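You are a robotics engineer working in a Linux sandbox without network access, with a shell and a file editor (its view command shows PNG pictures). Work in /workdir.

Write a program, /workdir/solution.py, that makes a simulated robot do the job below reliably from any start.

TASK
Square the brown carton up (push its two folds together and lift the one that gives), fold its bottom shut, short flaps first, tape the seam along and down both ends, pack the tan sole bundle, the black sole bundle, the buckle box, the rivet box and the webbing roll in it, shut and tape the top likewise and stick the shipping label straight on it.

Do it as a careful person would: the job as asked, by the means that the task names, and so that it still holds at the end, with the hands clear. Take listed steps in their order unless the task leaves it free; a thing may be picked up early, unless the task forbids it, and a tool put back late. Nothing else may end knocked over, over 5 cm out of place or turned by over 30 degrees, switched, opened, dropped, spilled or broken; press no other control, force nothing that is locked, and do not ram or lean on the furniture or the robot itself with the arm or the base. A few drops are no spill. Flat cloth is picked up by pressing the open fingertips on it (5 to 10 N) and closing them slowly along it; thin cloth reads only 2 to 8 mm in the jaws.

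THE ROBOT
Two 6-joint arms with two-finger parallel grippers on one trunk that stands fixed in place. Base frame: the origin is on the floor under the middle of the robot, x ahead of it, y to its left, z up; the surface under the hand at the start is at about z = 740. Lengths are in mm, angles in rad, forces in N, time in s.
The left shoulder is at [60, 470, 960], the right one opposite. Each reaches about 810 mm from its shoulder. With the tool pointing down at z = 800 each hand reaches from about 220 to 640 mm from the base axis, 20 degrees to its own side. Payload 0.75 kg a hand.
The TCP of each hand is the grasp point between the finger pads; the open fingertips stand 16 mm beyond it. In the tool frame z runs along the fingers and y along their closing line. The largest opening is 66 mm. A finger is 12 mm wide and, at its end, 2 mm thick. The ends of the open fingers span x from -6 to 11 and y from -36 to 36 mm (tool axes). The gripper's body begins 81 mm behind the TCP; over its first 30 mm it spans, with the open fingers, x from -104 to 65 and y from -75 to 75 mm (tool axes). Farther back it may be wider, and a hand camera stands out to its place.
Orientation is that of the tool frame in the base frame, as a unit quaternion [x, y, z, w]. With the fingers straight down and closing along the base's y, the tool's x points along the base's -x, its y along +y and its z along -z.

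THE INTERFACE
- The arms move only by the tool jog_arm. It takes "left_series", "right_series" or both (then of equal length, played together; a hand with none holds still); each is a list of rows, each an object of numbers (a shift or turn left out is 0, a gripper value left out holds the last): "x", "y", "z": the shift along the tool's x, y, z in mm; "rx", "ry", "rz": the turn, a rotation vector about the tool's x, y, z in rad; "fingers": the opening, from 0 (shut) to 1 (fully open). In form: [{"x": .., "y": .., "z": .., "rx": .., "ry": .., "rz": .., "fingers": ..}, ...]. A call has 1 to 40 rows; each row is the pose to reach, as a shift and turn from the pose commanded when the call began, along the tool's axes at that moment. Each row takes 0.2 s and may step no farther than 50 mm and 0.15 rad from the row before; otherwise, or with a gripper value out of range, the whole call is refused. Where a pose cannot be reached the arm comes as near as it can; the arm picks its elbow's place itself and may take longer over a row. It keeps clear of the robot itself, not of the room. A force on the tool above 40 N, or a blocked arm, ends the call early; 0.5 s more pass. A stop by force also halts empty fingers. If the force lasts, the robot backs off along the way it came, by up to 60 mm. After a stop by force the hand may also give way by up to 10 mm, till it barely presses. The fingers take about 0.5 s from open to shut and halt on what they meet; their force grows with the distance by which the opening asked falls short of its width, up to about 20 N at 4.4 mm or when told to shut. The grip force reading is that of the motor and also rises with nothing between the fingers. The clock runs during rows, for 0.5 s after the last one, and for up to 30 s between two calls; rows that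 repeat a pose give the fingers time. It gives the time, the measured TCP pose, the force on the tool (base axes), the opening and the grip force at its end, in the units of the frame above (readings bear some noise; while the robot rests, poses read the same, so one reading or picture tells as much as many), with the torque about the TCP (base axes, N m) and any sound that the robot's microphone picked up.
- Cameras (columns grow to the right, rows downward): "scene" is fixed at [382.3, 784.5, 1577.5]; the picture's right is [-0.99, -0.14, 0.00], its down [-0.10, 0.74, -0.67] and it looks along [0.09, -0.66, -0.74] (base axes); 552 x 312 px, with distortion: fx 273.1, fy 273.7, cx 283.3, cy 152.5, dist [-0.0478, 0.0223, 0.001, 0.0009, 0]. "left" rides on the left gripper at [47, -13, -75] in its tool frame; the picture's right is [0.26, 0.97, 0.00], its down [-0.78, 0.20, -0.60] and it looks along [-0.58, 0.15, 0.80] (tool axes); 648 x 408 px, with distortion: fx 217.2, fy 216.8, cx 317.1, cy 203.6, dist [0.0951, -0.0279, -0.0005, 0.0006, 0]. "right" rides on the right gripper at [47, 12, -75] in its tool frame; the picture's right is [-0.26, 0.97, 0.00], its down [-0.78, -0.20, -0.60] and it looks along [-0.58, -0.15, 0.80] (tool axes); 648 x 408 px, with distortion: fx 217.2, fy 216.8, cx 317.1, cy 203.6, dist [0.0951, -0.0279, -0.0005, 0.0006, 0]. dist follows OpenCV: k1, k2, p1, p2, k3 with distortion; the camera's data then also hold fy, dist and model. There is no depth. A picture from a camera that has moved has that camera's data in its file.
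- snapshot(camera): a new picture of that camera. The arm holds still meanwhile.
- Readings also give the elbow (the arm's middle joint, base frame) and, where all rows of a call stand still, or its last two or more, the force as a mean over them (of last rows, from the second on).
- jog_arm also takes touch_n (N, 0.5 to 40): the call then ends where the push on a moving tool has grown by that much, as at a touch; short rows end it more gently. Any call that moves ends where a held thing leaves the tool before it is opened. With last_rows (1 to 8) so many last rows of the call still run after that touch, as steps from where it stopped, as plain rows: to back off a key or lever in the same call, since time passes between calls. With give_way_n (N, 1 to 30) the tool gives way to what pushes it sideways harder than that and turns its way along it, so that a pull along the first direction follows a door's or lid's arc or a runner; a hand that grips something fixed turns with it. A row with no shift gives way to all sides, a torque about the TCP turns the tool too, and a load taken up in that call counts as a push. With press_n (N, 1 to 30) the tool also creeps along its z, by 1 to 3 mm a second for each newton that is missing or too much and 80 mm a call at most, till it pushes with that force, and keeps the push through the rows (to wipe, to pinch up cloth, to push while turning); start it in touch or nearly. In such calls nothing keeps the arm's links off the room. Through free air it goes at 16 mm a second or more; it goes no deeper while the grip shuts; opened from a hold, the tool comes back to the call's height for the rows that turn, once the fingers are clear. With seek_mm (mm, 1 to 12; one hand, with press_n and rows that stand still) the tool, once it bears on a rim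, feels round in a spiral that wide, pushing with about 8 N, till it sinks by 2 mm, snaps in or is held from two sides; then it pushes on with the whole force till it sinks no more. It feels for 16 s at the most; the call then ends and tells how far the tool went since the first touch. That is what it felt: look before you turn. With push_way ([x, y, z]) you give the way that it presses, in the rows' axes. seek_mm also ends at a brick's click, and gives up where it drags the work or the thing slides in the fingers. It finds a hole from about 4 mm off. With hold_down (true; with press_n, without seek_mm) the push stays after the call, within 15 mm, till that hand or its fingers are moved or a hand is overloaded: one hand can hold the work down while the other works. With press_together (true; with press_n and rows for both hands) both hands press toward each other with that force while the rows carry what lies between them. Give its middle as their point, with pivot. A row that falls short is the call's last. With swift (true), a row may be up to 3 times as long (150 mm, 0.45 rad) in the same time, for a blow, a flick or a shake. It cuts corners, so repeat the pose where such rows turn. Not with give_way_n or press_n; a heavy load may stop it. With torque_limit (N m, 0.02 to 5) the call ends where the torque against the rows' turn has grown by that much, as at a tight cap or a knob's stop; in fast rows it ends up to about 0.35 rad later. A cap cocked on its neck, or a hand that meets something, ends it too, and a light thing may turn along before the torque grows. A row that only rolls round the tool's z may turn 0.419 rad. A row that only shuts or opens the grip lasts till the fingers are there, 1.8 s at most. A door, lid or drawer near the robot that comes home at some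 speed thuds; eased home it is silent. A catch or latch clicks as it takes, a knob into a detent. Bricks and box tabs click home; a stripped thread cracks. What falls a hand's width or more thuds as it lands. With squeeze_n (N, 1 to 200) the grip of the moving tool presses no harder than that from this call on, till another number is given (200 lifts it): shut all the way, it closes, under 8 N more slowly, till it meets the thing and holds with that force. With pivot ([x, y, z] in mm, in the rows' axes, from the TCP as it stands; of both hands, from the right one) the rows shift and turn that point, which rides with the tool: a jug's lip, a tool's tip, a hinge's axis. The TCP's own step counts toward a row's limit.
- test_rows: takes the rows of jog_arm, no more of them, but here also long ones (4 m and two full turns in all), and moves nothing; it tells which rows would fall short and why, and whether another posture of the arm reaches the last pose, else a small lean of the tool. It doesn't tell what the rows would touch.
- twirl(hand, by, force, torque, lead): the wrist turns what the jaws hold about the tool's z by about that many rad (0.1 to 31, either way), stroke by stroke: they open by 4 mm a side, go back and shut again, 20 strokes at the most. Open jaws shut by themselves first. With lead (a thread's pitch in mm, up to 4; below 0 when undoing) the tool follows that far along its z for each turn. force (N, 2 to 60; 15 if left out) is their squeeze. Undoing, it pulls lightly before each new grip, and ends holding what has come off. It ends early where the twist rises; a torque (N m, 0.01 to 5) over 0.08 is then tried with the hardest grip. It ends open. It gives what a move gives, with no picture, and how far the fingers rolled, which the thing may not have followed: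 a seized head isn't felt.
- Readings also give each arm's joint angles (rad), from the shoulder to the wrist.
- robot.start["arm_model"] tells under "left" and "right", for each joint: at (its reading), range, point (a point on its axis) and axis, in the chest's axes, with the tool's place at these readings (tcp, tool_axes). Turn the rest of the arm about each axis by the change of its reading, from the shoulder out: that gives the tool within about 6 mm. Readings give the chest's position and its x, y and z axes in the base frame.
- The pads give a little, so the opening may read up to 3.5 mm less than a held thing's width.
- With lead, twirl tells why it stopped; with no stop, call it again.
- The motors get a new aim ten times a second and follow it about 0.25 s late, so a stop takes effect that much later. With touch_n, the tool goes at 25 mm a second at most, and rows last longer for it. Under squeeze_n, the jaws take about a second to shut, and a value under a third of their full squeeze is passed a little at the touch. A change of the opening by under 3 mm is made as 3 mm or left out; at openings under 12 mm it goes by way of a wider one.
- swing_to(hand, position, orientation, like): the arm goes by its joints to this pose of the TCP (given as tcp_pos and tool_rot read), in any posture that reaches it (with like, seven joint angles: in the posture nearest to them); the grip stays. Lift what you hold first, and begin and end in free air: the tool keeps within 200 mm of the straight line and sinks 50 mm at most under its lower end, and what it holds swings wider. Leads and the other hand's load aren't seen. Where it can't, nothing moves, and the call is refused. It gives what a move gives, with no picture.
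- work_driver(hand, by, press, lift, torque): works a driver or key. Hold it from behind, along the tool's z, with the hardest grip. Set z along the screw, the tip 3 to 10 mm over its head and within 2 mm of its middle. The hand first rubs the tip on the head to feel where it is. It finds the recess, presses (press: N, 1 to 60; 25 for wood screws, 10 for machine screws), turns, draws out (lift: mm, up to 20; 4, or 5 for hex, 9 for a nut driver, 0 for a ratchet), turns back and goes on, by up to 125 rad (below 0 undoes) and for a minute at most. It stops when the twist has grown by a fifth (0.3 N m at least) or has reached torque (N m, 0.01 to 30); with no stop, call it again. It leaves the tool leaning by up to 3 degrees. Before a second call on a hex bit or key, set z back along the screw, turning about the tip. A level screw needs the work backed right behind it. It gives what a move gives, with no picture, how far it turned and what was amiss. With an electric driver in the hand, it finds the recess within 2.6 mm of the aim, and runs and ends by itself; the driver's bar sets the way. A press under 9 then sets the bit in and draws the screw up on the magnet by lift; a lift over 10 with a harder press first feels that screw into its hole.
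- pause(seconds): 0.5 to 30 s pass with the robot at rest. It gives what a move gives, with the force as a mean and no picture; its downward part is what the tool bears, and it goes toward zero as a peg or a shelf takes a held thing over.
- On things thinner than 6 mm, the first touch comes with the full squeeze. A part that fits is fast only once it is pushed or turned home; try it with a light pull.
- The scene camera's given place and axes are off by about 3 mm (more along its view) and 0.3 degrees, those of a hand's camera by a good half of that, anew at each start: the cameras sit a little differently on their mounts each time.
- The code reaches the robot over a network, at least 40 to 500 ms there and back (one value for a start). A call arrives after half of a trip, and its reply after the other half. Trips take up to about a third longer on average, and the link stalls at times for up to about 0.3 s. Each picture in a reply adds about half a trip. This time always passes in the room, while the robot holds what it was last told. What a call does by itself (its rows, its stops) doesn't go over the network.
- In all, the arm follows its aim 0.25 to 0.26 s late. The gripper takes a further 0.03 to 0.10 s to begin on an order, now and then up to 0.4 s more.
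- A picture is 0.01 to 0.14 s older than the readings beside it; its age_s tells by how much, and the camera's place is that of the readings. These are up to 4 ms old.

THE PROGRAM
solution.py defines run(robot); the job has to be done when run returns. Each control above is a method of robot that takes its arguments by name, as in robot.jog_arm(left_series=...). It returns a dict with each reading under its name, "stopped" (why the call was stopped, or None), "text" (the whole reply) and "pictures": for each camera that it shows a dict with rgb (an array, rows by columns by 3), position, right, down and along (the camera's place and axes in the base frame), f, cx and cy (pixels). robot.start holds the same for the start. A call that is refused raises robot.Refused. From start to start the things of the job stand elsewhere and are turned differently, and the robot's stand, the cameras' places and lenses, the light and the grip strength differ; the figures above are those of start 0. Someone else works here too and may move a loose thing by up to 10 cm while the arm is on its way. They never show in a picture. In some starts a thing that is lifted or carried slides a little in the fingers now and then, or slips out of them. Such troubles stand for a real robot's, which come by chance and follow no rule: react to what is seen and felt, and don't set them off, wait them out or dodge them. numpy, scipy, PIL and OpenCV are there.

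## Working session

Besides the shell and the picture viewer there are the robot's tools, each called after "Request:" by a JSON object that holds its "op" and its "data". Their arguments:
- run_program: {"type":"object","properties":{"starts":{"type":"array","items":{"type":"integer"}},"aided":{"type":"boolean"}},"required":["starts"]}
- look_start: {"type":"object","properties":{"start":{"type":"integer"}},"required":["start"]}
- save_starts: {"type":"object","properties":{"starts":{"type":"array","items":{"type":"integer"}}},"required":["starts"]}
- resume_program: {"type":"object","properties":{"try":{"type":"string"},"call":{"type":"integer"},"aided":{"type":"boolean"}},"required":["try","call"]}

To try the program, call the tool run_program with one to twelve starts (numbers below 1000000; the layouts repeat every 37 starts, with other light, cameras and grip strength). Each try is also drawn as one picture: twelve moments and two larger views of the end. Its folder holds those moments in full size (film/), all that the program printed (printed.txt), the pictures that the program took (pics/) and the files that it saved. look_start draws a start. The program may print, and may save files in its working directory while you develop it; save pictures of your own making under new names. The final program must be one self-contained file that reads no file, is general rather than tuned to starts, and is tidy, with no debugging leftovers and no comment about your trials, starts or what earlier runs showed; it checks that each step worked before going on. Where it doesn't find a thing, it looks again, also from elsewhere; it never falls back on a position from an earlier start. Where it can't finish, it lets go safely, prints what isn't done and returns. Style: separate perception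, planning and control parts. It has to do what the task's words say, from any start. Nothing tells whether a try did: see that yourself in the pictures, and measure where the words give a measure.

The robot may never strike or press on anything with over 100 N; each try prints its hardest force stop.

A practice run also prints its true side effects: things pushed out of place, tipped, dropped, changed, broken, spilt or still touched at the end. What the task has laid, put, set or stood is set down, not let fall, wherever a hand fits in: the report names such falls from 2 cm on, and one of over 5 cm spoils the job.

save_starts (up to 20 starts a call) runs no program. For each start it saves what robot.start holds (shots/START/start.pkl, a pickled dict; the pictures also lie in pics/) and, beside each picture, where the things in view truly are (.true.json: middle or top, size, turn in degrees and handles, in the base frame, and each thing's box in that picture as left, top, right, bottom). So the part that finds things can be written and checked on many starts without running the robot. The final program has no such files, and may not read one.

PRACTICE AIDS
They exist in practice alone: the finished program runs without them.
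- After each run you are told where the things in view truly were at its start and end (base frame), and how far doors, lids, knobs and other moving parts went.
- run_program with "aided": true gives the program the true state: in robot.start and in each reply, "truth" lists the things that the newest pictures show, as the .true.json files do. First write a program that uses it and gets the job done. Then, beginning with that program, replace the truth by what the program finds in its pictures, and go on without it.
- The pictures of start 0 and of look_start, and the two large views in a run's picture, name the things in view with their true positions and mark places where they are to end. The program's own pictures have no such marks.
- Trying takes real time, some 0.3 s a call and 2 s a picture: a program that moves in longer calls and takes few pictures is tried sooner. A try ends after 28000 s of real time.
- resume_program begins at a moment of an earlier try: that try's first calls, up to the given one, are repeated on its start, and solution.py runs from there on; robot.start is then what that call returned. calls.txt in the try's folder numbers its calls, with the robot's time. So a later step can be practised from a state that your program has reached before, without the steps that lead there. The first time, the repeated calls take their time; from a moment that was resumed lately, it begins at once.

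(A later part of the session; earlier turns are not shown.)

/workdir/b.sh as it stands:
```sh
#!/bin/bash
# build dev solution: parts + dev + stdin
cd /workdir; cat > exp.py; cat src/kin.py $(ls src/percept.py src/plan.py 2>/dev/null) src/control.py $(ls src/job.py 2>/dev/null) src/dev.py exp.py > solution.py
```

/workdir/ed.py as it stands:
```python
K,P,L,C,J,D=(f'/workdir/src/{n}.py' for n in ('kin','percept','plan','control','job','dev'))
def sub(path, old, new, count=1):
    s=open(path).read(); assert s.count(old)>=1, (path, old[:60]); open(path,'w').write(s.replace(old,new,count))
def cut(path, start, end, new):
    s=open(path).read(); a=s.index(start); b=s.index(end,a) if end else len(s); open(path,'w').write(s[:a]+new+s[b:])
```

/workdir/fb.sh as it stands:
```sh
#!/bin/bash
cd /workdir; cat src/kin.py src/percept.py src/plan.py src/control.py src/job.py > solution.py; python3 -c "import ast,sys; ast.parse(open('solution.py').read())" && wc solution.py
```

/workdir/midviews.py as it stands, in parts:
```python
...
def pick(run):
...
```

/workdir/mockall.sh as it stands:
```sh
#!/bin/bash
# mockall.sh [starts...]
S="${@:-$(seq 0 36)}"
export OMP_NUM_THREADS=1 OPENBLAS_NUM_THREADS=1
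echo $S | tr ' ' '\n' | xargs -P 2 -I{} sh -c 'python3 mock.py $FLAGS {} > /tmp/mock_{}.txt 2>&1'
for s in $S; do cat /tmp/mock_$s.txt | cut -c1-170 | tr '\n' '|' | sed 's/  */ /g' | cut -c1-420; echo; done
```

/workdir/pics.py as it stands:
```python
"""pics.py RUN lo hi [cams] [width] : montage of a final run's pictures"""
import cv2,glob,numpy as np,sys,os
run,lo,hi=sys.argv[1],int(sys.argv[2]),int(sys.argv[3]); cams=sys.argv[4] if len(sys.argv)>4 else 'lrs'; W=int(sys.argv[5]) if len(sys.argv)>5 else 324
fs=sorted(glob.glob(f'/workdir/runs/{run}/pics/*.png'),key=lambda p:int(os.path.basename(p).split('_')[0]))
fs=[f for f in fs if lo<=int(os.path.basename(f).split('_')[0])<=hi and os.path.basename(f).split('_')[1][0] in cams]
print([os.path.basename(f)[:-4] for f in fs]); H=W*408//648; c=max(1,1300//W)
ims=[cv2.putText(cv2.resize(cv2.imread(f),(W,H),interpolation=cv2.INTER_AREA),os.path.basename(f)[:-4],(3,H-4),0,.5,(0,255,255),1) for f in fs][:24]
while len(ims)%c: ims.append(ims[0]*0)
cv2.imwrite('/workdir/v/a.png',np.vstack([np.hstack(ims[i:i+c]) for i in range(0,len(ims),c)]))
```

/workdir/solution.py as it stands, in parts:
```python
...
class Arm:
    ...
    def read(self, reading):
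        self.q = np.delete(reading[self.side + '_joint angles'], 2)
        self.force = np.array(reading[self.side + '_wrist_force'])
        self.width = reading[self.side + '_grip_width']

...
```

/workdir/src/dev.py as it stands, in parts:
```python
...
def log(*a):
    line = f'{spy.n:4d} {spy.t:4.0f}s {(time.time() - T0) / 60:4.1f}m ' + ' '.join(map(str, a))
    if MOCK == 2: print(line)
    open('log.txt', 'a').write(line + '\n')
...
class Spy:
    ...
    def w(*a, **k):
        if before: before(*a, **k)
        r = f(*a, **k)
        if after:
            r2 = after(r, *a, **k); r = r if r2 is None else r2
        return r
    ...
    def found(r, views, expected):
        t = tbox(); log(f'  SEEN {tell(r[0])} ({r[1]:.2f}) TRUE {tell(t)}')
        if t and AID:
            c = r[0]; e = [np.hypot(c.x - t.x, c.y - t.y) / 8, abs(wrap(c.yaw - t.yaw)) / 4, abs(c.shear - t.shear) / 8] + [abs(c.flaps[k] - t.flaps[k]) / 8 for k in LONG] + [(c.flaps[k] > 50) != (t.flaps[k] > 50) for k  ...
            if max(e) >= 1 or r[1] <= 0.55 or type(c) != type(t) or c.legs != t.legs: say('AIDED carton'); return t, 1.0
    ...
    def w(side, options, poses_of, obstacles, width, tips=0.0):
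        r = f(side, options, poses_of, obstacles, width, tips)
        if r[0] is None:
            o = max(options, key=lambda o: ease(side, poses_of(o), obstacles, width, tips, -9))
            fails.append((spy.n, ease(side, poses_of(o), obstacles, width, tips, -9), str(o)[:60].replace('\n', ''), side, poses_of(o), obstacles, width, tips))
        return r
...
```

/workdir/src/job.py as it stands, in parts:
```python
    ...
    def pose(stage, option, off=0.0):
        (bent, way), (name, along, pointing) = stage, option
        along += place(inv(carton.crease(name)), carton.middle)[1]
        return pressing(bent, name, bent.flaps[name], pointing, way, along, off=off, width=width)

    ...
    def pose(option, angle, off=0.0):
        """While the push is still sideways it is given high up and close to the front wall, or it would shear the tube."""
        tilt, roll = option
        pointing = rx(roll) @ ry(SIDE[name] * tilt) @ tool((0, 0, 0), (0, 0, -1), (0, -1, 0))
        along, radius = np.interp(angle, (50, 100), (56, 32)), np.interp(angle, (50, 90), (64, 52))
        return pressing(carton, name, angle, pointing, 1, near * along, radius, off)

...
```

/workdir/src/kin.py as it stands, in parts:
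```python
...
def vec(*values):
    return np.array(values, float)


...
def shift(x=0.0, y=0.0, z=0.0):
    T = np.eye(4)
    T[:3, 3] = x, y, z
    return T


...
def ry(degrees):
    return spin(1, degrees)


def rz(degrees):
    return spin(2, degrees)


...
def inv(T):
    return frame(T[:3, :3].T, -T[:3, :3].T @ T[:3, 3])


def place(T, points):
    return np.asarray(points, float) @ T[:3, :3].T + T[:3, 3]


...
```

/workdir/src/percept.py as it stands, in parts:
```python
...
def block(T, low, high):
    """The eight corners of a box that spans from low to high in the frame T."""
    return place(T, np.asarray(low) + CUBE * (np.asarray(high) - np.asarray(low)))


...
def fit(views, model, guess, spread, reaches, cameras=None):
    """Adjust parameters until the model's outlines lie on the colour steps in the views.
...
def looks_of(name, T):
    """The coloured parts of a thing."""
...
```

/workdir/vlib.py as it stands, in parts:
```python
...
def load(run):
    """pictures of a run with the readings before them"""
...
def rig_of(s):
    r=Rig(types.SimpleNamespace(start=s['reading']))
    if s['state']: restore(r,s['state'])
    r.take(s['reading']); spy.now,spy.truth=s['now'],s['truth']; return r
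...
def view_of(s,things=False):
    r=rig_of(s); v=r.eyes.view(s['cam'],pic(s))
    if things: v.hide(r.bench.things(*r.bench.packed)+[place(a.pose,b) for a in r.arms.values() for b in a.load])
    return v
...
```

```bash
cd /workdir && sed -n 503,880p src/job.py
```

```text
            bench.packed[name] = inv(bench.carton.rim) @ slot(bench.carton, name)
            return True
    return False


def hold_down(rig, way, force=17.0):
    """Lean on the carton's top with the right fingertips, so that it does not slide."""
    T = way[-1]
    rig.set_down = {'right': [shift(z=8) @ T, shift(z=60) @ T]}
    rig.go('right', way, speed=35)
    rig.go('right', T, push={'right': (0, 0, -force)})


def lift_off(rig, ways=((0, -30, 50),)):
    """Take the right hand off the carton and on by one of some shifts in the rim's frame."""
    T, rig.set_down = rig.arms['right'].goal, {}
    rig.go('right', shift(z=8) @ T, speed=40, push=NO_PUSH)
    ends = [shift(*rig.bench.carton.rim[:3, :3] @ way) @ T for way in ways]
    rig.go('right', choose('right', ends, lambda end: [end], [], 0, what='draw back'))


def steady(rig, T):
    """Bring the shut right hand in from the side and hold the carton down with it."""
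    rig.travel('right', shift(*rig.bench.carton.rim[:3, :3] @ (0, -30, 50)) @ T, 0)
    hold_down(rig, [shift(z=12) @ T, T])


class Taping:
    """Runs the gun up the right end, along the seam and down the left end while the right hand holds the carton.

    The tape rips audibly as it comes off the roll and snaps as it is cut."""

    WALL, TOP = LENGTH / 2 + CARD + ROLLER, ROLLER + 2.5

    def __init__(self, rig):
        self.rig, self.bench = rig, rig.bench
        self.rim = rig.bench.carton.rim @ shift(y=-5 if rig.bench.carton.legs else -2)  # the carton gives way as it is held down

    def at(self, along, height, lean):
        return self.rim @ gun_at(along, height, lean) @ inv(self.rig.arms['left'].held)

    def lag(self):
        """How far the roller is from where it was sent, in the rim's frame."""
        arm = self.rig.arms['left']
        return ((arm.pose - arm.goal) @ arm.held)[:3, 3] @ self.rim[:3, :3]

    def roll(self, stations, speed, forward=0.0, up=0.0):
        """Take the roller through (along, height, lean) with a push; returns what was heard."""
        self.rig.go('left', [self.at(*station) for station in stations], speed=speed,
                    push={'left': self.rim[:3, :3] @ (forward, 0, up)})
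        return self.rig.reply['text']

    def press_on_end(self, along, height, lean, forward, up=0.0):
        """Set the roller on an end wall and go on until tape comes off; returns how far along that was."""
        self.roll([(along, height, lean)], 20)
        for along in along + np.sign(forward) * vec(0, 4, 8):
            if 'rip' in self.roll([(along, height, lean)], 20, forward, up):
                break
        return along

    def shut_flaps(self):
        above, *way = holding_shut(self.bench)
        self.rig.travel('right', above, 66)
        self.rig.settle('right')
        confirm(self.rig, 'right')
        hold_down(self.rig, way)
        expect(self.rig.arms['right'].lag[2] < 6, 'the long flaps do not go down')
        self.bench.carton = self.bench.carton.changed(dict.fromkeys(WALLS, 90.0))

    def up(self):
        self.rig.travel('left', self.at(-150, -43, 0))
        self.rig.go('left', self.at(-138, -43, 0), speed=40, free=True)
        self.rig.settle('left')
        wall = self.press_on_end(-self.WALL, -43, 0, 9)
        self.roll([(wall, -20, 0)], 30, 9, 2)
        self.roll([(wall, 2, 0)], 30, 6, 2)
        self.roll([(-121, 12, 2), (-112, 18, 4)], 25, 2)
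        for along in (-96, -84):
            self.roll([(along, 19, 5)], 30)
            self.roll([(along, self.TOP, 5)], 25, 0, -9)
            self.roll([(-70, self.TOP, 5)], 30, 0, -10)
            if self.lag()[0] > -18:
                return
            self.roll([(-108, 24, 5)], 40)
        raise Trouble('the roller does not get over the edge')

    def along(self):
        passing = [box for along in (-75, -20, 40) for box in boxes_of('gun', self.rim @ gun_at(along, 14, 8))]
        beside = choose('right', steadying(self.bench.carton), lambda T: [T], self.bench.obstacles() + passing, 0, 20, 'hold the carton')
        lift_off(self.rig, ((10, -120, 25), (-15, -120, 20), (-40, -115, 15)))
        steady(self.rig, beside)
        self.roll([(0, self.TOP, 10), (90, self.TOP, 35)], 50, 0, -9)
        self.roll([(108, self.TOP, 60)], 30, 0, -8)

    def down(self):
        self.roll([(120, 11, 74)], 25, 0, -5)
        for wall in self.WALL + vec(0, 10, 20):
            self.roll([(wall + 8, 6, 77), (wall + 8, -12, 77)], 30)
            if self.lag()[2] < 12:
                break
        wall = self.press_on_end(wall, -12, 77, -10, -2)
        self.roll([(wall, -36, 77)], 15, -10, -2)
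        low = -38 - np.clip(self.lag()[2], 0, 12)
        self.roll([(wall, low, 77)], 15, -10, -2)
        self.roll([(wall, low, 50)], 40, -5)
        for lean in (42, 37, 32, 27):
            wall += np.clip(self.lag()[0] + 9, -10, 0)
            if 'snap' in self.roll([(wall + 0.4 * (44 - lean), low - 1, lean)], 25, -6):
                break
        self.roll([(self.WALL + 32, low - 1, lean)], 40)

    def run(self):
        for stage in (self.shut_flaps, self.up, self.along, self.down):
            stage()
        lift_off(self.rig)


def peel_label(rig):
    """Pinch the label's loose end and draw it off its feeder."""
    bench, arm = rig.bench, rig.arms['left']
    seen = None
    if 'label' in bench.places:
        look_from(rig, 'left', bench.places['label'][:3, 3], 190, 70, 180)
        seen = refine([rig.look('left')], 'label', bench.places.pop('label'))
    if seen is None:
        look_for(rig, 'label')
    bench.feeder = E = bench.places.setdefault('label', seen)
    rig.travel('left', E @ LABEL_GRIP @ shift(z=-45), 24)
    rig.settle('left')
    rig.go('left', E @ LABEL_GRIP, speed=40, free=True)
    rig.settle('left')
    rig.grip(left=0)
    arm.carry('label', inv(LABEL_GRIP) @ shift(-44) @ ry(24) @ shift(44))
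    del bench.places['label']
    rig.go('left', [E @ shift(back, 0, up) @ LABEL_GRIP for back, up in ((-15, 4), (-35, 12), (-55, 30), (-70, 55), (-70, 100))],
           speed=30)


def lay_label(rig):
    """Set the hanging label's free end on the carton's top, lay the rest down after it and slip the fingers out."""
    carton, arm = rig.bench.carton, rig.arms['left']
    rig.travel('left', label_at(carton, -25, 115, 20))
    rig.go('left', label_at(carton, -25, 100, 20), free=True)
    rig.settle('left')
    confirm(rig, 'right')
    rig.go('left', [label_at(carton, *station) for station in ((-25, 78, 20), (-37, 60, 20), (-48, 38, 20), (-54, 22, 22), (-56, 12, 24))],
           speed=30)
    arm.carry()
    rig.go('left', label_at(carton, -56, 17, 24), fingers=14, rows=4)
    rig.go('left', label_at(carton, -76, 17, 24), speed=20)
    rig.go('left', label_at(carton, -100, 30, 24), speed=30)


def wipe_label(rig, label, force=5.0):
    """Stroke the label down with the shut fingertips, from its middle towards its ends, while the carton is held."""
    lanes = [[(0, across), (way * 52, across)] for across in (0, 15, -15, 30, -30) for way in (1, -1)]

    def pose(pointing, spot, off=0.0):
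        return touching(pointing, place(label, (*spot, 0)), vec(0, 0, -1), off)

    beside = choose('right', steadying(rig.bench.carton), lambda T: [T], rig.bench.obstacles(), 0, 20, 'hold the carton')
    pointing = choose('left', pointings((0, 15, 30)), lambda pointing: [pose(pointing, lane[1], 12) for lane in lanes[-4:]],
                      rig.bench.obstacles() + hand_boxes(beside, 16), 0, what='wipe the label')
    make_way(rig, 'left', beside)
    steady(rig, beside)
    rig.travel('left', pose(pointing, (0, 0), 25), 0)
    rig.go('left', pose(pointing, (0, 0)), speed=30)
    rig.go('left', pose(pointing, (0, 0)), push={'left': (0, 0, -force)})
    rig.go('left', [pose(pointing, spot) for lane in lanes for spot in (*lane, lane[0])], speed=70)
    rig.go('left', pose(pointing, lanes[-1][0], 30), speed=60, push=NO_PUSH)
    lift_off(rig)


# ======================================================================
# The job.  Each step begins with a look, so that it can be taken up again after trouble.
# ======================================================================

def square_up(rig):
    bench = rig.bench
    tube = inspect(rig) if rig.again else bench.carton
    if isinstance(tube, Tube) and tube.shear < 40:
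        for _ in range(4):
            goal = opening_place(bench, tube)
            if tube.shear > 8 or tube.near(goal, 18, 8) and hook_room(bench, tube) > min(5, hook_room(bench, goal) - 4):
                break
            shift_flat(rig, goal)
            tube = inspect(rig)
        open_tube(rig)
        expect(inspect(rig).shear > 35, 'the tube has fallen flat again')
    if isinstance(bench.carton, Tube):
        stand_carton(rig, folding_place(bench, Carton(0, 0, 0, 80)))
        expect(not isinstance(inspect(rig), Tube), 'the carton has not been stood up')


def put_in_place(rig, spot, suits=lambda carton: True):
    """See to it that the open carton stands at a place."""
    for _ in range(2):
        if not (inspect(rig).near(spot, 12, 6) and suits(rig.bench.carton)):
            stand_carton(rig, spot)


def longs_folded(carton):
    """Whether the long flaps lean in far enough to keep the short ones down."""
    least, most = sorted(carton.flaps[name] for name in LONG)
    return least > 10 and most > 28


def take_to_taping(rig):
    """See to it that the long flaps are folded and the carton stands where the gun can follow its seam."""
    for last in (False, False, True):
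        carton = inspect(rig)
        goal = taping_place(rig.bench, carton)
        if longs_folded(carton) and carton.near(goal, 25, 8) and gun_reaches(carton):
            return
        expect(not last, 'the long flaps do not stay folded')
        fold_long_flaps(rig, goal)


def fold_shut(rig):
    bench = rig.bench
    if max(inspect(rig).flaps[name] for name in LONG) < 25 and not bench.packed:
        put_in_place(rig, folding_place(bench, bench.carton))
    for name in SHORT:
        flaps = inspect(rig).flaps
        if flaps[name] < 50:
            if rig.again or not all(-14 < flaps[long] < (3 if bench.packed else 9) for long in LONG):
                bend(rig, (20, -15), -4, 4, width=54)
                if inspect(rig).legs:
                    put_in_place(rig, folding_place(bench, bench.carton))
            rig.again = False
            fold_short_flap(rig, name)
            expect(inspect(rig).flaps[name] > 50, f'the {name} short flap has sprung back')
    take_to_taping(rig)


def bare_spots(rig):
    """How many places along the seam and down its ends show no tape, and how many show some."""
    carton = inspect(rig)
    contrasts = tape_contrasts(rig.bench.views, carton)
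    return np.sum(contrasts < 0.09), np.sum(contrasts > 0.2)


def is_shut(rig):
    return min(inspect(rig).flaps[name] for name in LONG) > 75 and bare_spots(rig)[1] > 1


def tape_seam(rig):
    bench = rig.bench
    for _ in range(3):
        if not is_shut(rig):
            bench.carton = bench.carton.changed({name: min(bench.carton.flaps[name], 52) for name in LONG})
            take_to_taping(rig)
            if min(inspect(rig).flaps[name] for name in LONG) < 47:
                bend(rig, (92,), 51, 7, (35, -35))
            expect(gun_reaches(inspect(rig)), 'the carton has turned out of reach of the gun')
        elif not bare_spots(rig)[0]:
            return
        take_gun(rig)
        Taping(rig).run()
        put_back(rig, 'left')
    expect(is_shut(rig), 'the tape does not hold the seam')
    if bare_spots(rig)[0]:
        print('Not done: the tape seems to leave a part of a seam bare')


def turn_over(rig):
    carton = inspect(rig)
    if carton.legs:
        spot = packing_place(rig.bench)
        flip(rig, [spot] + [free_place(rig.bench, spot, (x, -45, yaw)) for yaw in (90, 102, 114) for x in (380, 420)])
        expect(not inspect(rig).legs, 'the carton has not been turned over')


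def open_wide(rig):
    put_in_place(rig, packing_place(rig.bench), partial(packing_room, rig.bench))
    if max(inspect(rig).flaps[name] for name in LONG) > -32:
        bend(rig, (-80,), -41, 6, width=36)
        expect(max(inspect(rig).flaps[name] for name in LONG) < -28, 'the long flaps have sprung back')


def pack(rig, name):
    bench = rig.bench

    def choose_grip():
        return packing_grip(bench, name, bench.carton)[0]

    if rig.again:
        inspect(rig)
    if name in bench.places and not choose_grip():
        open_wide(rig)
    rig.travel('left', home('left'))
    if not rig.arms['right'].holds:
        if name in bench.taken and name not in bench.places and is_packed(rig, name):
            return
        pick_up(rig, 'right', name, choose_grip, 66, 12)
    put_in(rig)
    expect(is_packed(rig, name), f'the {name} is not to be seen in the carton')


def label_on_top(rig):
    """The label's pose on the carton's top, or None."""
    carton = inspect(rig)
    return refine(rig.bench.views, 'label', carton.rim @ shift(-5, LABEL_ACROSS - 2, CARD / 2), (16, 10, 6, 3))


def stick_label(rig):
    label = label_on_top(rig)
    if label is None:
        if not rig.arms['left'].holds:
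            peel_label(rig)
        lay_label(rig)
        label = label_on_top(rig)
    expect(label is not None, 'the label is not on the carton')
    wipe_label(rig, label)
    label = label_on_top(rig)
    if label is None or abs(wrap(heading(label) - rig.bench.carton.yaw, 180)) > 6:
        print('Not done: the label does not seem to be straight')


def clear_hands(rig):
    for side in SIDE:
        rig.travel(side, home(side))


def recover(rig):
    """After trouble: set down what the hands hold, but for the label, and draw them back.

    The gun leaves first while the carton is still held, for the tape may be uncut."""
    way_down, rig.set_down = rig.set_down, {}
    if way_down and rig.arms['left'].holds == 'gun':
        with suppress(Trouble):
            rig.travel('left', rig.arms['left'].resting)
    with suppress(Trouble):
        if len(way_down) < 2:
            rig.move(**{side: arm.goal for side, arm in rig.arms.items()}, push={side: (0, 0, 0) for side in SIDE if side not in way_down})
        if way_down:
            rig.move(**way_down, speed=60, push=NO_PUSH if len(way_down) == 1 else None)
    for side, arm in reversed(rig.arms.items()):
        with suppress(Trouble):
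            if arm.holds not in (None, 'label'):
                rig.wait(1.5)
                if arm.width > 12:
                    put_back(rig, side)
                    continue
                arm.carry()
            if not arm.holds:
                release(rig, side, opening=min(66, arm.width + 16))


STEPS = [('finding the things', survey), ('squaring the carton up', square_up), ('folding the bottom shut', fold_shut),
         ('taping the bottom', tape_seam), ('turning the carton over', turn_over), ('opening the top wide', open_wide),
         *[(f'packing the {name}', partial(pack, name=name)) for name in GOODS],
         ('shutting the top', fold_shut), ('taping the top', tape_seam), ('sticking the label on', stick_label)]


def carry_out(rig, step, tries=4):
    for attempt in range(tries):
        try:
            rig.again = attempt > 0
            step(rig)
            return True
        except Trouble as trouble:
            print(f'Trouble: {trouble}')
            recover(rig)
    return False


def run(robot):
    rig = Rig(robot)
    for done, (_, step) in enumerate(STEPS):
        if not carry_out(rig, step):
            print('Not done:', ', '.join(what for what, _ in STEPS[done:]))
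            break
    if rig.bench:
        carry_out(rig, clear_hands)
```

```bash
cd /workdir && cat > t61.py <<'E'
from vlib import *
S={s['n']:s for s in load('101_start474') if s['cam']=='right'}
def desc(T,G):
    D=inv(T)@G; return np.r_[(place(D,(-175,0,0))-(-175,0,0))[[0,2]], np.degrees(np.arctan2(-D[2,0],D[0,0]))].round(0)
def allfits(views,T):
    def slid(start, p):
        along, out, twist = start + p
        return T @ shift(along - 175, 0, out) @ ry(twist) @ shift(175)
    def model(start, p):
        gun = slid(start, p)
        roll = [block(gun @ shift(-107, 60) @ rz(turn), (-53.5, -9.4, -24), (53.5, 9.4, 24)) for turn in range(0, 180, 20)]
        return [('orange', roll), looks_of('gun', gun)[1]]
    fits = [(start, *fit(views, partial(model, start), np.zeros(3), vec(5, 3, 5), (16, 10, 6, 3, 3)))
            for start in product((0, 12, -12, 24, 36), (0, -12, -24), (0, 8, -8, 18, -18))]
    return fits
for ns in ([254],[254,256],[327],[327,329],[851]):
    c=[S[n] for n in ns]
    views=[view_of(s) for s in c]; r=rig_of(c[0]); a=r.arms['left']; T=a.pose@a.held
    F=allfits(views,T)
    print(ns,'nominal',(F[0][0]+F[0][1]).round(0),F[0][2].sum(axis=0).tolist())
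    F.sort(key=lambda f:-f[2][...,1].sum())
    for f in F[:6]: print('   ',f[0],(f[0]+f[1]).round(0),f[2].sum(axis=0).tolist())
E
python3 t61.py; python3 pics.py 101_start474 254 256 r 648
```

```text
[254] nominal [ 1.  2. -3.] [[60.0, 26.0], [15.0, 2.0]]
    (12, 0, -8) [ 4.  0. -6.] [[61.0, 30.0], [20.0, 1.0]]
    (0, 0, 0) [ 1.  2. -3.] [[60.0, 26.0], [15.0, 2.0]]
    (0, 0, -8) [ 0.  0. -5.] [[58.0, 23.0], [16.0, 3.0]]
    (0, 0, 8) [-1. -1.  5.] [[56.0, 8.0], [14.0, 10.0]]
    (0, 0, -18) [  1.   0. -18.] [[63.0, 14.0], [15.0, 0.0]]
    (0, -12, -18) [  1. -12. -19.] [[56.0, 14.0], [11.0, 0.0]]
[254, 256] nominal [ 4.  2. -3.] [[115.0, 46.0], [32.0, 2.0]]
    (0, 0, 0) [ 4.  2. -3.] [[115.0, 46.0], [32.0, 2.0]]
    (12, 0, -8) [ 5.  1. -9.] [[115.0, 48.0], [28.0, 0.0]]
    (0, 0, -8) [ 4.  1. -9.] [[115.0, 44.0], [28.0, 1.0]]
    (12, 0, 0) [ 5.  1. -3.] [[114.0, 40.0], [33.0, 1.0]]
    (0, 0, -18) [  3.  -2. -11.] [[112.0, 39.0], [33.0, 1.0]]
    (12, 0, 8) [7. 0. 8.] [[119.0, 22.0], [33.0, 9.0]]
[327] nominal [ 0.  2. -4.] [[63.0, 30.0], [15.0, 2.0]]
    (0, 0, 0) [ 0.  2. -4.] [[63.0, 30.0], [15.0, 2.0]]
    (0, 0, -8) [-1.  0. -6.] [[56.0, 22.0], [16.0, 3.0]]
    (12, 0, -8) [ 4. -0. -7.] [[63.0, 24.0], [19.0, 0.0]]
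    (12, -12, -8) [  6. -12.  -9.] [[61.0, 15.0], [20.0, 0.0]]
    (0, -12, -8) [  2. -12.  -7.] [[65.0, 13.0], [21.0, 1.0]]
    (12, -12, -18) [ 10. -11. -19.] [[62.0, 14.0], [13.0, 0.0]]
[327, 329] nominal [ 3.  3. -3.] [[111.0, 53.0], [25.0, 0.0]]
    (0, 0, 0) [ 3.  3. -3.] [[111.0, 53.0], [25.0, 0.0]]
    (12, 0, 0) [ 4.  2. -4.] [[117.0, 48.0], [31.0, 0.0]]
    (12, 0, -8) [ 4.  0. -5.] [[113.0, 48.0], [31.0, 0.0]]
    (0, 0, -8) [ 3.  1. -9.] [[108.0, 45.0], [29.0, 1.0]]
    (0, 0, -18) [  3.  -1. -12.] [[112.0, 40.0], [32.0, 0.0]]
    (0, -12, -18) [  2. -11. -19.] [[102.0, 30.0], [28.0, 0.0]]
[851] nominal [-1.  3. -1.] [[57.0, 29.0], [10.0, 8.0]]
    (0, 0, 0) [-1.  3. -1.] [[57.0, 29.0], [10.0, 8.0]]
    (0, 0, -8) [ 1.  1. -3.] [[58.0, 31.0], [16.0, 0.0]]
    (0, 0, 8) [-2.  1.  6.] [[56.0, 10.0], [10.0, 4.0]]
    (0, 0, -18) [ -1.  -0. -18.] [[55.0, 13.0], [9.0, 0.0]]
    (0, -12, -8) [  1. -11. -11.] [[62.0, 13.0], [9.0, 0.0]]
    (12, -12, -8) [  6. -12. -11.] [[61.0, 13.0], [11.0, 0.0]]
[]Traceback (most recent call last):
  File "/workdir/pics.py", line 9, in <module>
    cv2.imwrite('/workdir/v/a.png',np.vstack([np.hstack(ims[i:i+c]) for i in range(0,len(ims),c)]))
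                                   ~~~~~~~~~^^^^^^^^^^^^^^^^^^^^^^^^^^^^^^^^^^^^^^^^^^^^^^^^^^^^^^
    return _nx.concatenate(arrs, 0, dtype=dtype, casting=casting)
           ~~~~~~~~~~~~~~~^^^^^^^^^^^^^^^^^^^^^^^^^^^^^^^^^^^^^^^
ValueError: need at least one array to concatenate
```

```bash
cd /workdir && grep -h -H "    gun \[" runs/08[5-9]_*/log.txt runs/09*/log.txt runs/10*/log.txt | sed -E 's#runs/##; s#/log.txt:##' | awk '{$2="";$3="";print}' | python3 -c "
import sys,re
for l in sys.stdin:
    m=re.search(r'\[(.*)\] TRUE (\S+) (\S+)',l)
    if not m: print(l.strip()); continue
    v=[float(x) for x in m.group(1).split()]; t=[float(m.group(2)),float(m.group(3))]
    if abs(v[0])>=7 or abs(v[2])>=8 or abs(t[0])>6 or abs(t[1])>7: print(l.strip())
"; grep -h "    gun \[" runs/08[5-9]_*/log.txt runs/09*/log.txt runs/10*/log.txt | wc -l; grep -n "def fit" -A45 src/percept.py
```

```text
085_start182   11.3m gun [-0. 0. -8.] TRUE 1 -15
085_start182   12.8m gun [-0. -0. -5.] TRUE 1 -18
085_start183   26.9m gun [ 5. 0. -7.] TRUE 4 -12
085_start201   9.7m gun [-2. 0. -7.] TRUE -2 -12
085_start201   11.1m gun [-2. 0. -8.] TRUE -1 -14
085_start201   16.7m gun [-0. 0. -7.] TRUE -1 -11
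085_start201   29.9m gun [ 1. 0. -6.] TRUE 0 -10
085_start201   33.5m gun [ 2. 0. -10.] TRUE -2 -8
085_start212   14.9m gun [ 6. 0. -4.] TRUE 5 -11
085_start212   38.6m gun [ 9. 0. -8.] TRUE 3 -11
085_start221   33.3m gun [-1. 0. -1.] TRUE 1 -11
086_start183   23.6m gun [ 6. 0. -9.] TRUE 1 -14
086_start221   9.6m gun [-2. 0. 11.] TRUE -0 -1
086_start225   9.8m gun [-0. -0. 10.] TRUE -1 -2
086_start232   25.2m gun [ 9. 0. -3.] TRUE 10 10
090_start242   9.4m gun [ 4. -0. -9.] TRUE -0 -11
090_start242   9.5m gun [ 3. 0. -8.] TRUE 0 -13
090_start247   9.0m gun [ 6. -0. 10.] TRUE 0 -3
090_start247   9.1m gun [7. 0. 7.] TRUE 0 -3
090_start247   23.5m gun [ 7. -0. 13.] TRUE 0 -3
090_start247   23.6m gun [6. 0. 9.] TRUE -0 -3
090_start247   27.3m gun [6. 0. 8.] TRUE -1 -3
090_start250   9.4m gun [ 5. 0. -12.] TRUE -1 -13
090_start250   9.5m gun [ 4. 0. -15.] TRUE -1 -12
090_start265   9.2m gun [ 12. 0. -14.] TRUE 8 -12
090_start265   9.3m gun [ 12. 0. -15.] TRUE 9 -12
090_start265   24.9m gun [ 5. -0. -13.] TRUE 0 -11
090_start265   25.0m gun [ 5. 0. -12.] TRUE 1 -11
090_start268   9.3m gun [7. 0. 4.] TRUE -0 0
090_start268   23.1m gun [7. 0. 7.] TRUE -1 2
093_start324   26.0m gun [27. 0. 17.] TRUE 23 18
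093_start324   26.1m gun [26. -0. 16.] TRUE 23 16
098_start422   8.7m gun [ 1. 0. -12.] TRUE -0 -11
098_start422   8.9m gun [ 1. -0. -14.] TRUE -0 -11
098_start442   8.1m gun [ 1. -0. -12.] TRUE 1 -14
098_start442   8.3m gun [ -0. 0. -17.] TRUE 0 -14
098_start442   11.3m gun [ 6. -0. -8.] TRUE 6 -12
098_start442   25.8m gun [-1. 0. -7.] TRUE -1 -10
099_start408   21.9m gun [ -3. 0. -34.] TRUE -4 -26
099_start408   22.1m gun [ -6. 0. -45.] TRUE -3 -25
100_start408   0.3m gun [ -3. 0. -34.] TRUE -4 -26
100_start408   0.5m gun [ -4. 0. -37.] TRUE -3 -25
101_start448   8.8m gun [-3. 0. 8.] TRUE -0 9
101_start464   25.8m gun [ 2. 0. -8.] TRUE -0 -5
101_start474   9.1m gun [ 1. 0. 15.] TRUE 0 -3
101_start474   9.2m gun [ 0. 0. 25.] TRUE -1 -3
101_start474   12.2m gun [-3. 0. 11.] TRUE -1 -1
101_start475   22.9m gun [ 2. 0. -7.] TRUE -1 -8
154
224:def fit(views, model, guess, spread, reaches, cameras=None):
225-    """Adjust parameters until the model's outlines lie on the colour steps in the views.
226-
227-    `model(p)` lists (colour, boxes); `cameras(p)`, if given, lists the views' poses.  The parameters are
228-    expected within `spread` of zero.  Returns them and, for each view and part, how many outline points were looked at and how many agree."""
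229-    p = np.array(guess, float)
230-    for reach in reaches:
231-        parts, marks = model(p), []
232-        for v, view in enumerate(views):
233-            view.pose = cameras(p)[v] if cameras else view.pose
234-            for k, (colour, solids) in enumerate(parts):
235-                pairs, share, normal = view.outline(solids)
236-                if len(pairs):
237-                    pixels = view.project(along_edges(np.concatenate(solids), pairs, share))[0]
238-                    found, clear = view.find_steps(colour, pixels, normal, reach)
239-                    marks.append((v, k, len(pairs), pairs[clear], share[clear], normal[clear], found[clear]))
240-
241-        def misses(p):
242-            corners = [np.concatenate(solids) for _, solids in model(p)]
243-            poses = cameras(p) if cameras else [None] * len(views)
244-            return [((views[v].project(along_edges(corners[k], pairs, share), poses[v])[0] - found) * normal).sum(axis=1)
245-                    for v, k, _, pairs, share, normal, found in marks] + [np.zeros(0)]
246-
247-        for _ in range(2):
248-            miss = np.concatenate(misses(p))
249-            slopes = np.column_stack([(np.concatenate(misses(p + d)) - miss) * 100 for d in np.diag(spread) / 100])
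250-            move, scale = np.zeros(len(p)), max(0.7, reach / 6)
251-            for _ in range(8):
252-                weight = 0.2 / (1 + ((miss + slopes @ move) / scale) ** 2) ** 2 / scale ** 2
253-                move = -np.linalg.solve(slopes.T @ (slopes * weight[:, None]) + np.eye(len(p)),
254-                                        slopes.T @ (weight * miss) + p / spread)
255-            p = p + move * spread
256-    tally = np.zeros((len(views), len(parts), 2))
257-    for (v, k, count, *_), miss in zip(marks, misses(p)):
258-        tally[v, k] = count, (np.abs(miss) < 2).sum()
259-    for v, view in enumerate(views):
260-        view.pose = cameras(p)[v] if cameras else view.pose
261-    return p, tally
262-
263-
264-# The carton's frame: origin under the middle of its front wall's outside; x from the bottom to the top
265-# opening, y along that wall towards the fold it shares with the left wall, z into the tube.
266-CARD, LENGTH, WIDTH, HEIGHT, FLAP = 3.5, 220.0, 160.0, 101.0, 80.0
267-WALLS, LONG, SHORT = ('front', 'left', 'back', 'right'), ('front', 'back'), ('right', 'left')
268-
269-
--
375:    def fitted(yaws):
376-        T = level(*best_rectangle(votes, BOARD_SIZES[side], allowed, yaws=yaws)[0])
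377-        change, tally = fit(views, lambda change: looks_of(side, moved_by(T, change)), np.zeros(3), vec(20, 20, 6), (16, 10, 6))
378-        return tally[..., 1].sum(), moved_by(T, change)
379-
380-    return max(map(fitted, (range(-44, 45, 4), range(48, 135, 4))), key=lambda found: found[0])[1]
381-
382-
383-def search_table(views):
384-    """Rough poses of the flat carton, the boards to either side of it and the table's near edge."""
385-    flat, table = search_flat(views), evidence(views, 'table')
386-    table[within(np.r_[flat[:2, 3], heading(flat)], np.add(FLAT_SIZE, 16))] = 1
387-    found = {side: search_board(views, side, -table, WORK_AREA & (SIDE[side] * (GRID[..., 1] - flat[1, 3]) > 150)) for side in SIDE}
388-    rise = np.convolve(table[:, np.abs(GRID[0, :, 1]) < 550].mean(axis=1), vec(1, 1, 1, -1, -1, -1), 'same')
389-    return {**found, 'flat': flat, 'edge': level(GRID[5 + rise[5:60].argmax(), 0, 0], 0, 0)}
390-
391-
392-GOODS = {'tan sole bundle': (142, 54, 38), 'black sole bundle': (129, 49, 38), 'buckle box': (75, 48, 36),
393-         'rivet box': (60, 42, 32), 'webbing roll': (54, 54, 25)}
394-BOARD_Z, GUN_Z, LABEL_Z = 749.0, 778.0, 824.0
395-LABEL_SIZE = (114.0, 76.0)
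396-BELONGS = {'left': ['gun', 'label'], 'right': list(GOODS)}
397-
398-# What marks each thing out: colour, middle, size on the table and height.  A sole's band lies towards its heel.
399-MARKS = {'buckle box': ('green', (0, 0), (75, 48), 36), 'rivet box': ('yellow', (0, 0), (60, 42), 32),
400-         'webbing roll': ('blue', (0, 0), (54, 54), 25), 'tan sole bundle': ('red', (-17, 0), (22, 47), 38),
401-         'black sole bundle': ('white on black', (-15, 0), (22, 43), 38)}
402-
403-
404-def boxes_of(name, T):
405-    """Boxes round one of the goods, the label or the gun.
406-
407-    The frame of the first two lies under their middle, x along their length.  The gun's lies in the middle of its
408-    roller, x towards its nose, y towards the roll, z along the axles."""
409-    if name == 'gun':
410-        return [block(T, (-160, 27, -29), (-54, 95, 29)), block(T, (-141, 8, -29), (-73, 114, 29)),
411-                block(T, (-54, -14, -29), (12, 45, 29)), block(T, (-296, 21, -17), (-160, 45, 17))]
412-    length, width, height = (*LABEL_SIZE, 0.1) if name == 'label' else GOODS[name]
413-    return [block(T, (-length / 2, -width / 2, 0), (length / 2, width / 2, height))]
414-
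415-
416-def looks_of(name, T):
417-    """The coloured parts of a thing."""
418-    if name in BOARD_SIZES:
419-        return [('board', [board_solid(name, T)])]
420-    if name == 'flat':
--
504:    def fitted(lit, along):
505-        start = T @ shift(along)
506-        change, tally = fit(lit, lambda change: looks_of(name, moved_by(start, change)), np.zeros(3), vec(8, 8, 6), reaches)
507-        return tally[..., 1].sum() * (0.85 if along else 1), tally.sum(axis=0), moved_by(start, change)
508-
509-    alongs = (0, 10, -10, 20, -20) if name == 'gun' or name.endswith('box') else (0,)
510-    for lit in (views, [view.brightened() for view in views]):
511-        _, tally, found = max((fitted(lit, along) for along in alongs), key=lambda tried: tried[0])
512-        (looked, agreed), (first_looked, first_agreed) = tally.sum(axis=0), tally[0]
513-        if agreed >= max(6, 0.3 * looked) and first_agreed >= 0.2 * first_looked:
514-            return found
515-    return None
516-
517-
518-def gun_in_hand(views, T):
519-    """The pose of the held gun, which may have slid or twisted between the fingers, or None if it is not near T."""
520-    def slid(start, p):
521-        along, out, twist = start + p
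522-        return T @ shift(along - 175, 0, out) @ ry(twist) @ shift(175)
523-
524-    def model(start, p):
525-        gun = slid(start, p)
526-        roll = [block(gun @ shift(-107, 60) @ rz(turn), (-53.5, -9.4, -24), (53.5, 9.4, 24)) for turn in range(0, 180, 20)]
527-        return [('orange', roll), looks_of('gun', gun)[1]]
528-
529-    fits = [(start, *fit(views, partial(model, start), np.zeros(3), vec(5, 3, 5), (16, 10, 6, 3, 3)))
530-            for start in product((0, 12, -12, 24, 36), (0, -12, -24), (0, 8, -8, 18, -18))]
531-    start, p, tally = max(fits, key=lambda found: found[2][..., 1].sum())
532-    looked, agreed = tally.sum(axis=(0, 1))
533-    return slid(start, p) @ shift(-3, 0, -3) if agreed >= max(10, 0.27 * looked) else None  # boxes overstate rounded parts
534-
535-
536-def search_things(views, names, bench, middle):
537-    """The poses of those of the named things that show within reach of a place."""
538-    views = [view.without(bench.carton.solids()) for view in views]
539-    found = search_goods(views, names, middle, bench.things(*names))
540-    if 'gun' in names:
541-        found['gun'] = search_gun(views, middle)
542-    if 'label' in names:
543-        found['label'] = search_label(views, bench.boards['left'])
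544-    found = {name: refine(views, name, bench.grounded(name, T)) for name, T in found.items() if T is not None}
545-    return {name: T for name, T in found.items() if T is not None}
546-
547-
548-class Eyes:
549-    """Makes views out of pictures, allowing for the errors of the arms and the cameras.
--
716:def fit_carton(views, carton, reaches):
717-    """The carton fitted to the views from a near guess, and the share of its outline that agrees."""
718-    def shaped(p):
719-        return carton.changed({name: carton.flaps[name] + change for name, change in zip(WALLS, p[4:])},
720-                              x=carton.x + p[0], y=carton.y + p[1], yaw=carton.yaw + p[2], shear=carton.shear + p[3])
721-
722-    spread = vec(15, 15, 8, 0.1 if carton.shear < 5 else 6, *[0.1 if isinstance(carton, Tube) else 6] * 4)
723-    p, tally = fit(views, lambda p: [('card', shaped(p).solids())], np.zeros(8), spread, reaches)
724-    looked, agreed = tally.sum(axis=(0, 1))
725-    return shaped(p), agreed / (looked + 10)
726-
727-
728-def find_carton(views, expected):
729-    """Where and how the carton stands, and how well that agrees with the views."""
730-    def guesses():
731-        yield expected
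732-        others = [expected.changed(dict.fromkeys(LONG, angle)) for angle in (50.0, 0.0)] + [expected.changed(shear=62.0)]
733-        for shape in [expected] + others * (not isinstance(expected, Tube)):
734-            found = search_carton(views, shape)
735-            yield from (found.changed(yaw=found.yaw + turn) for turn in (0, 7, -7))
736-
737-    best = (expected, 0.0)
738-    for guess in guesses():
739-        shaped = search_shape(views, fit_carton(views, guess, (16, 10, 6))[0])
740-        best = max(best, fit_carton(views, shaped, (10, 6, 4, 3)), key=lambda found: found[1])
741-        if best[1] > 0.73:
742-            break
743-    return best
744-
745-
746-def lies_in(view, carton, name):
747-    """Whether the colour of one of the goods shows inside the open carton."""
748-    colour, _, size, height = MARKS[name]
749-    if name == 'black sole bundle':  # in there its band is no whiter than the gloss on the tan one
750-        colour, size = 'black', GOODS[name][:2]
751-    inside = np.dstack(np.meshgrid(np.arange(-104, 105, 3.0), np.arange(-75, 76, 3.0), 0, indexing='ij'))
752-    votes = evidence([view], colour, TABLE_Z + 20 + height, place(carton.rim, inside)[..., :2])
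753-    return 9 * np.sum(votes > 0.2) > 0.12 * np.prod(size)
754-
755-
756-def card_share(view, carton):
757-    """The share of the carton's visible outline area that shows card; 1 if too little of it is in view."""
758-    shown = view.colour('card')[silhouette(view, carton.solids())]
759-    return shown.mean() if len(shown) > 1500 else 1.0
760-
761-
```

```bash
cd /workdir && nproc && grep -n "gun_in_hand" -B2 -A14 src/dev.py | head -60; cat > t62.py <<'E'
from vlib import *
import re,os
from multiprocessing import Pool
def allfits(views,T):
    def slid(start, p):
        along, out, twist = start + p
        return T @ shift(along - 175, 0, out) @ ry(twist) @ shift(175)
    def model(start, p):
        gun = slid(start, p)
        roll = [block(gun @ shift(-107, 60) @ rz(turn), (-53.5, -9.4, -24), (53.5, 9.4, 24)) for turn in range(0, 180, 20)]
        return [('orange', roll), looks_of('gun', gun)[1]]
    out=[]
    for start in product((0, 12, -12, 24, 36), (0, -12, -24), (0, 8, -8, 18, -18)):
        p,tally=fit(views, partial(model, start), np.zeros(3), vec(5, 3, 5), (16, 10, 6, 3, 3))
        out.append((start,start+p,tally,(inv(T)@slid(start,p)@shift(-3,0,-3))[:3,3]))
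    return out
def one(run):
    run=os.path.basename(run); res=[]
    L=[l for l in open(f'/workdir/runs/{run}/log.txt') if '    gun [' in l]
    if not L: return res
    S={s['n']:s for s in load(run) if s['cam']=='right'}
    prev=None;c=[]
    for l in L:
        n=int(l.split()[0]); m=re.search(r'\[(.*)\] TRUE (\S+) (\S+)',l)
        if n not in S or not m: continue
        s=S[n]
        c=c+[s] if prev and n-prev['n']<=3 else [s]
        prev=s
        views=[view_of(x) for x in c]; r=rig_of(c[-1]); a=r.arms['left']; T=a.pose@a.held
        res.append((run,n,len(c),float(m.group(2)),float(m.group(3)),allfits(views,T)))
    return res
if __name__=='__main__':
    runs=[r for r in sorted(glob.glob('/workdir/runs/08[56]_*')+glob.glob('/workdir/runs/09[0389]_*')+glob.glob('/workdir/runs/10[01]_*')) if os.path.exists(r+'/log.txt')]
    with Pool(2) as p: R=sum(p.map(one,runs,1),[])
    pickle.dump(R,open('/workdir/cache/gunfits.pkl','wb')); print(len(R))
E
time OMP_NUM_THREADS=1 python3 t62.py
```

```text
2
159-        if t: c, h = place(inv(T), t['centre']), place(inv(T), t['handles'][0]); s = f'TRUE {c[0] + 141:.0f} {c[2] + (c[2] - h[2]) * 141 / 93:.0f}'
160-        log('   gun', None if r is None else (inv(T) @ r)[:3, 3].round(), s)
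161:    wrapped('gun_in_hand', None, ingun)
162-    def calibrated(r, rig, *a):
163-        t = tbox(spy.truth); F = r['flat'] @ shift(y=80)
164-        log('  cal', *[f'{n[:5]}{off(n, T)}' for n, T in r.items() if n in BELONGS['left'] + BELONGS['right']], f'flat {F[:2,3]} {heading(F):.1f} TRUE {tell(t)} edge {r["edge"][0,3]:.0f}')
165-    wrapped('calibrate', None, calibrated, Rig)
166-def run(robot):
167-    global g, spy
168-    spy = Spy(robot); g = Rig(spy); spy.step = 0; spy.see(robot.start, 'start'); spy.rig = g; instrument()
169-    if RESUME:
170-        m = pickle.load(open(f'/workdir/runs/{RESUME[0]}/mark_{RESUME[1]}.pkl', 'rb'))
171-        restore(g, m['state']); spy.n, spy.step, spy.truth = m['n'], m['step'], dict(m['truth'], **({} if MOCK else spy.truth))
172-        if 'left_joint angles' not in g.reply: g.reply = dict(g.reply, t=-1)
173-    if MOCK: robot.adopt(g)
174-    try:
175-        if main: return main()
143
real	4m11.307s
user	8m9.085s
sys	0m0.733s
```

```bash
cd /workdir && cat > t63.py <<'E'
import pickle,numpy as np
R=pickle.load(open('/workdir/cache/gunfits.pkl','rb'))
def ev(name,pick):
    E=[]
    for run,n,k,tx,tz,F in R:
        f=pick(F); E.append((f[0]-tx,f[2]-tz))
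    E=np.array(E); 
    print(name,'mean',E.mean(0).round(1),'sd',E.std(0).round(1),'n|z|>10',(abs(E[:,1])>10).sum(),'>14',(abs(E[:,1])>14).sum(),'max',abs(E).max(0).round())
    return E
for fac in (1,.92,.85,.8,.7):
    E=ev(fac,lambda F:max(F,key=lambda f:f[2][...,1].sum()*(fac if any(f[0]) else 1))[3])
    if fac in(1,.85):
        for r,e in zip(R,E):
            if abs(e[1])>10: print('   ',r[:5],e.round())
def both(F,fac=1):
    return max(F,key=lambda f:np.sqrt(f[2][...,1].sum(0)+1).sum()*(fac if any(f[0]) else 1))[3]
E=ev('sqrt',both)
for r,e in zip(R,E):
    if abs(e[1])>10: print('   ',r[:5],e.round())
def avg(F,th=.8):
    s=np.array([f[2][...,1].sum() for f in F]); w=np.clip(s/s.max()-th,0,None)
    return (np.array([f[3] for f in F])*w[:,None]).sum(0)/w.sum()
for th in (.9,.8,.7): ev(f'avg{th}',lambda F:avg(F,th))
E
python3 t63.py
```

```text
1 mean [ 0.2 -0. ] sd [2.1 5.5] n|z|>10 10 >14 5 max [ 6. 28.]
    ('085_start221', 801, 1, 2.0, 3.0) [ -3. -18.]
    ('086_start221', 276, 1, -0.0, -1.0) [-6. 11.]
    ('086_start232', 692, 1, 10.0, 10.0) [ -0. -16.]
    ('090_start247', 676, 1, 0.0, -3.0) [ 4. 12.]
    ('099_start408', 607, 2, -3.0, -25.0) [ -3. -20.]
    ('100_start408', 607, 2, -3.0, -25.0) [ -1. -12.]
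    ('101_start474', 254, 1, 0.0, -3.0) [ 1. 18.]
    ('101_start474', 256, 2, -1.0, -3.0) [ 1. 28.]
    ('101_start474', 327, 1, -1.0, -1.0) [-2. 12.]
    ('101_start474', 329, 2, -2.0, -3.0) [ 1. 10.]
0.92 mean [0.1 0. ] sd [2.1 5.3] n|z|>10 8 >14 4 max [ 5. 28.]
0.85 mean [-0.2 -0.1] sd [2.1 4.7] n|z|>10 8 >14 2 max [ 5. 20.]
    ('086_start232', 692, 1, 10.0, 10.0) [ -0. -16.]
    ('090_start247', 676, 1, 0.0, -3.0) [ 4. 12.]
    ('099_start408', 607, 2, -3.0, -25.0) [ -3. -20.]
    ('100_start408', 607, 2, -3.0, -25.0) [ -1. -12.]
    ('101_start474', 254, 1, 0.0, -3.0) [-2. 13.]
    ('101_start474', 256, 2, -1.0, -3.0) [ 1. 10.]
    ('101_start474', 327, 1, -1.0, -1.0) [-2. 12.]
    ('101_start474', 329, 2, -2.0, -3.0) [ 1. 10.]
0.8 mean [-0.5 -0. ] sd [2.1 4.8] n|z|>10 9 >14 2 max [ 5. 20.]
0.7 mean [-0.7  0.1] sd [2.2 4.8] n|z|>10 9 >14 2 max [ 6. 20.]
sqrt mean [0.2 0. ] sd [2.1 5. ] n|z|>10 9 >14 4 max [ 6. 19.]
    ('085_start221', 801, 1, 2.0, 3.0) [ -3. -18.]
    ('086_start221', 276, 1, -0.0, -1.0) [-6. 11.]
    ('086_start232', 692, 1, 10.0, 10.0) [-5. 15.]
    ('090_start247', 676, 1, 0.0, -3.0) [ 4. 12.]
    ('090_start247', 744, 1, -1.0, -3.0) [ 0. 12.]
    ('101_start474', 254, 1, 0.0, -3.0) [ 1. 18.]
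    ('101_start474', 256, 2, -1.0, -3.0) [  2. -19.]
    ('101_start474', 327, 1, -1.0, -1.0) [-2. 12.]
    ('101_start474', 329, 2, -2.0, -3.0) [ 1. 10.]
avg0.9 mean [0.3 0.1] sd [2.  5.1] n|z|>10 10 >14 3 max [ 6. 24.]
avg0.8 mean [0.1 0.2] sd [1.9 5. ] n|z|>10 10 >14 2 max [ 6. 22.]
avg0.7 mean [-0.1  0.4] sd [1.9 5.2] n|z|>10 13 >14 3 max [ 5. 21.]
```

```bash
cd /workdir && python3 - <<'E'
from ed import *
sub(P,"key=lambda found: found[2][..., 1].sum())\n    looked, agreed = tally.sum(axis=(0, 1))\n    return slid(","key=lambda found: found[2][..., 1].sum() * (0.85 if any(found[0]) else 1))\n    looked, agreed = tally.sum(axis=(0, 1))\n    return slid(")
sub(J,"return least > 10 and most > 28","return least > 20 or least > 10 and most > 28")
E
diff -r keep/src_101 src | grep -v pycache; ./b.sh <<'E'
AID=False
E
time ./mockall.sh 0 6 18 22 35 2>&1 | tail -20
```

```text
diff -r keep/src_101/job.py src/job.py
707c707
<     return least > 10 and most > 28
---
>     return least > 20 or least > 10 and most > 28
diff -r keep/src_101/percept.py src/percept.py
531c531
<     start, p, tally = max(fits, key=lambda found: found[2][..., 1].sum())
---
>     start, p, tally = max(fits, key=lambda found: found[2][..., 1].sum() * (0.85 if any(found[0]) else 1))
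[0] 494 finished| calls 496 sim 1187s cpu 28s|

[6] 513 finished| calls 515 sim 1211s cpu 28s open_tube/r/tan s:2|

[18] 493 finished| calls 495 sim 1183s cpu 39s|

[22] 508 finished| calls 510 sim 1214s cpu 29s open_tube/l/gun:3|

[35] 506 finished| calls 508 sim 1194s cpu 31s shift_flat/l/gun:3 shift_flat/r/tan s:3 open_tube/l/gun:2 open_tube/r/tan s:-3|

real	1m29.484s
user	2m36.281s
sys	0m0.246s
```

```bash
cd /workdir && ./fb.sh && cp solution.py keep/final_102.py && rm -rf keep/src_102 && cp -r src keep/src_102 && python3 - <<'E'
import ast,re,collections
s=open('solution.py').read(); t=ast.parse(s)
names=collections.Counter(re.findall(r'[A-Za-z_]\w*',s))
defs=[]
for n in ast.walk(t):
    if isinstance(n,(ast.FunctionDef,ast.ClassDef)): defs.append(n.name)
    elif isinstance(n,(ast.Import,ast.ImportFrom)): defs+= [a.asname or a.name for a in n.names]
for n in t.body:
    if isinstance(n,ast.Assign):
        for x in n.targets: defs+=[y.id for y in ast.walk(x) if isinstance(y,ast.Name)]
print('unused',[d for d in set(defs) if names[d]<2])
print('longest line',max(map(len,s.splitlines())))
print([l for l in s.splitlines() if re.search(r'truth|open\(|pickle|start \d|trial|debug|TODO|print\(',l)])
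E
python3 -m pyflakes solution.py 2>&1 | head; sed -n 1,40p solution.py
```

```text
  2753  17285 134276 solution.py
unused []
longest line 145
["        print('Not done: the tape seems to leave a part of a seam bare')", "        print('Not done: the label does not seem to be straight')", "            print(f'Trouble: {trouble}')", "            print('Not done:', ', '.join(what for what, _ in STEPS[done:]))"]
python3.13: No module named pyflakes
from contextlib import suppress
from copy import copy
from functools import partial
from itertools import product

import cv2
import numpy as np
from scipy.spatial.transform import Rotation

# ======================================================================
# Geometry.  Poses are 4 x 4 matrices in mm; angles are degrees, except joint angles.
# ======================================================================

SIDE = {'left': 1.0, 'right': -1.0}
OTHER = {'left': 'right', 'right': 'left'}
UPPER_ARM, FOREARM, HAND, ELBOW_OFFSET, REACH = 305.8, 300.0, 199.7, 0.1965, 596.0
TIP = 16.0
JOINT_RANGE = np.array([[-3.054, 3.054], [-1.815, 1.221], [0.035, 3.106],
                        [-3.054, 3.054], [-1.832, 2.199], [-3.054, 3.054]])


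class Trouble(Exception):
    """A step cannot be carried out or did not work."""


def expect(condition, complaint):
    if not condition:
        raise Trouble(complaint)


def vec(*values):
    return np.array(values, float)


def unit(v):
    return np.asarray(v, float) / np.linalg.norm(v)


def cos(degrees):
    return np.cos(np.radians(degrees))
```

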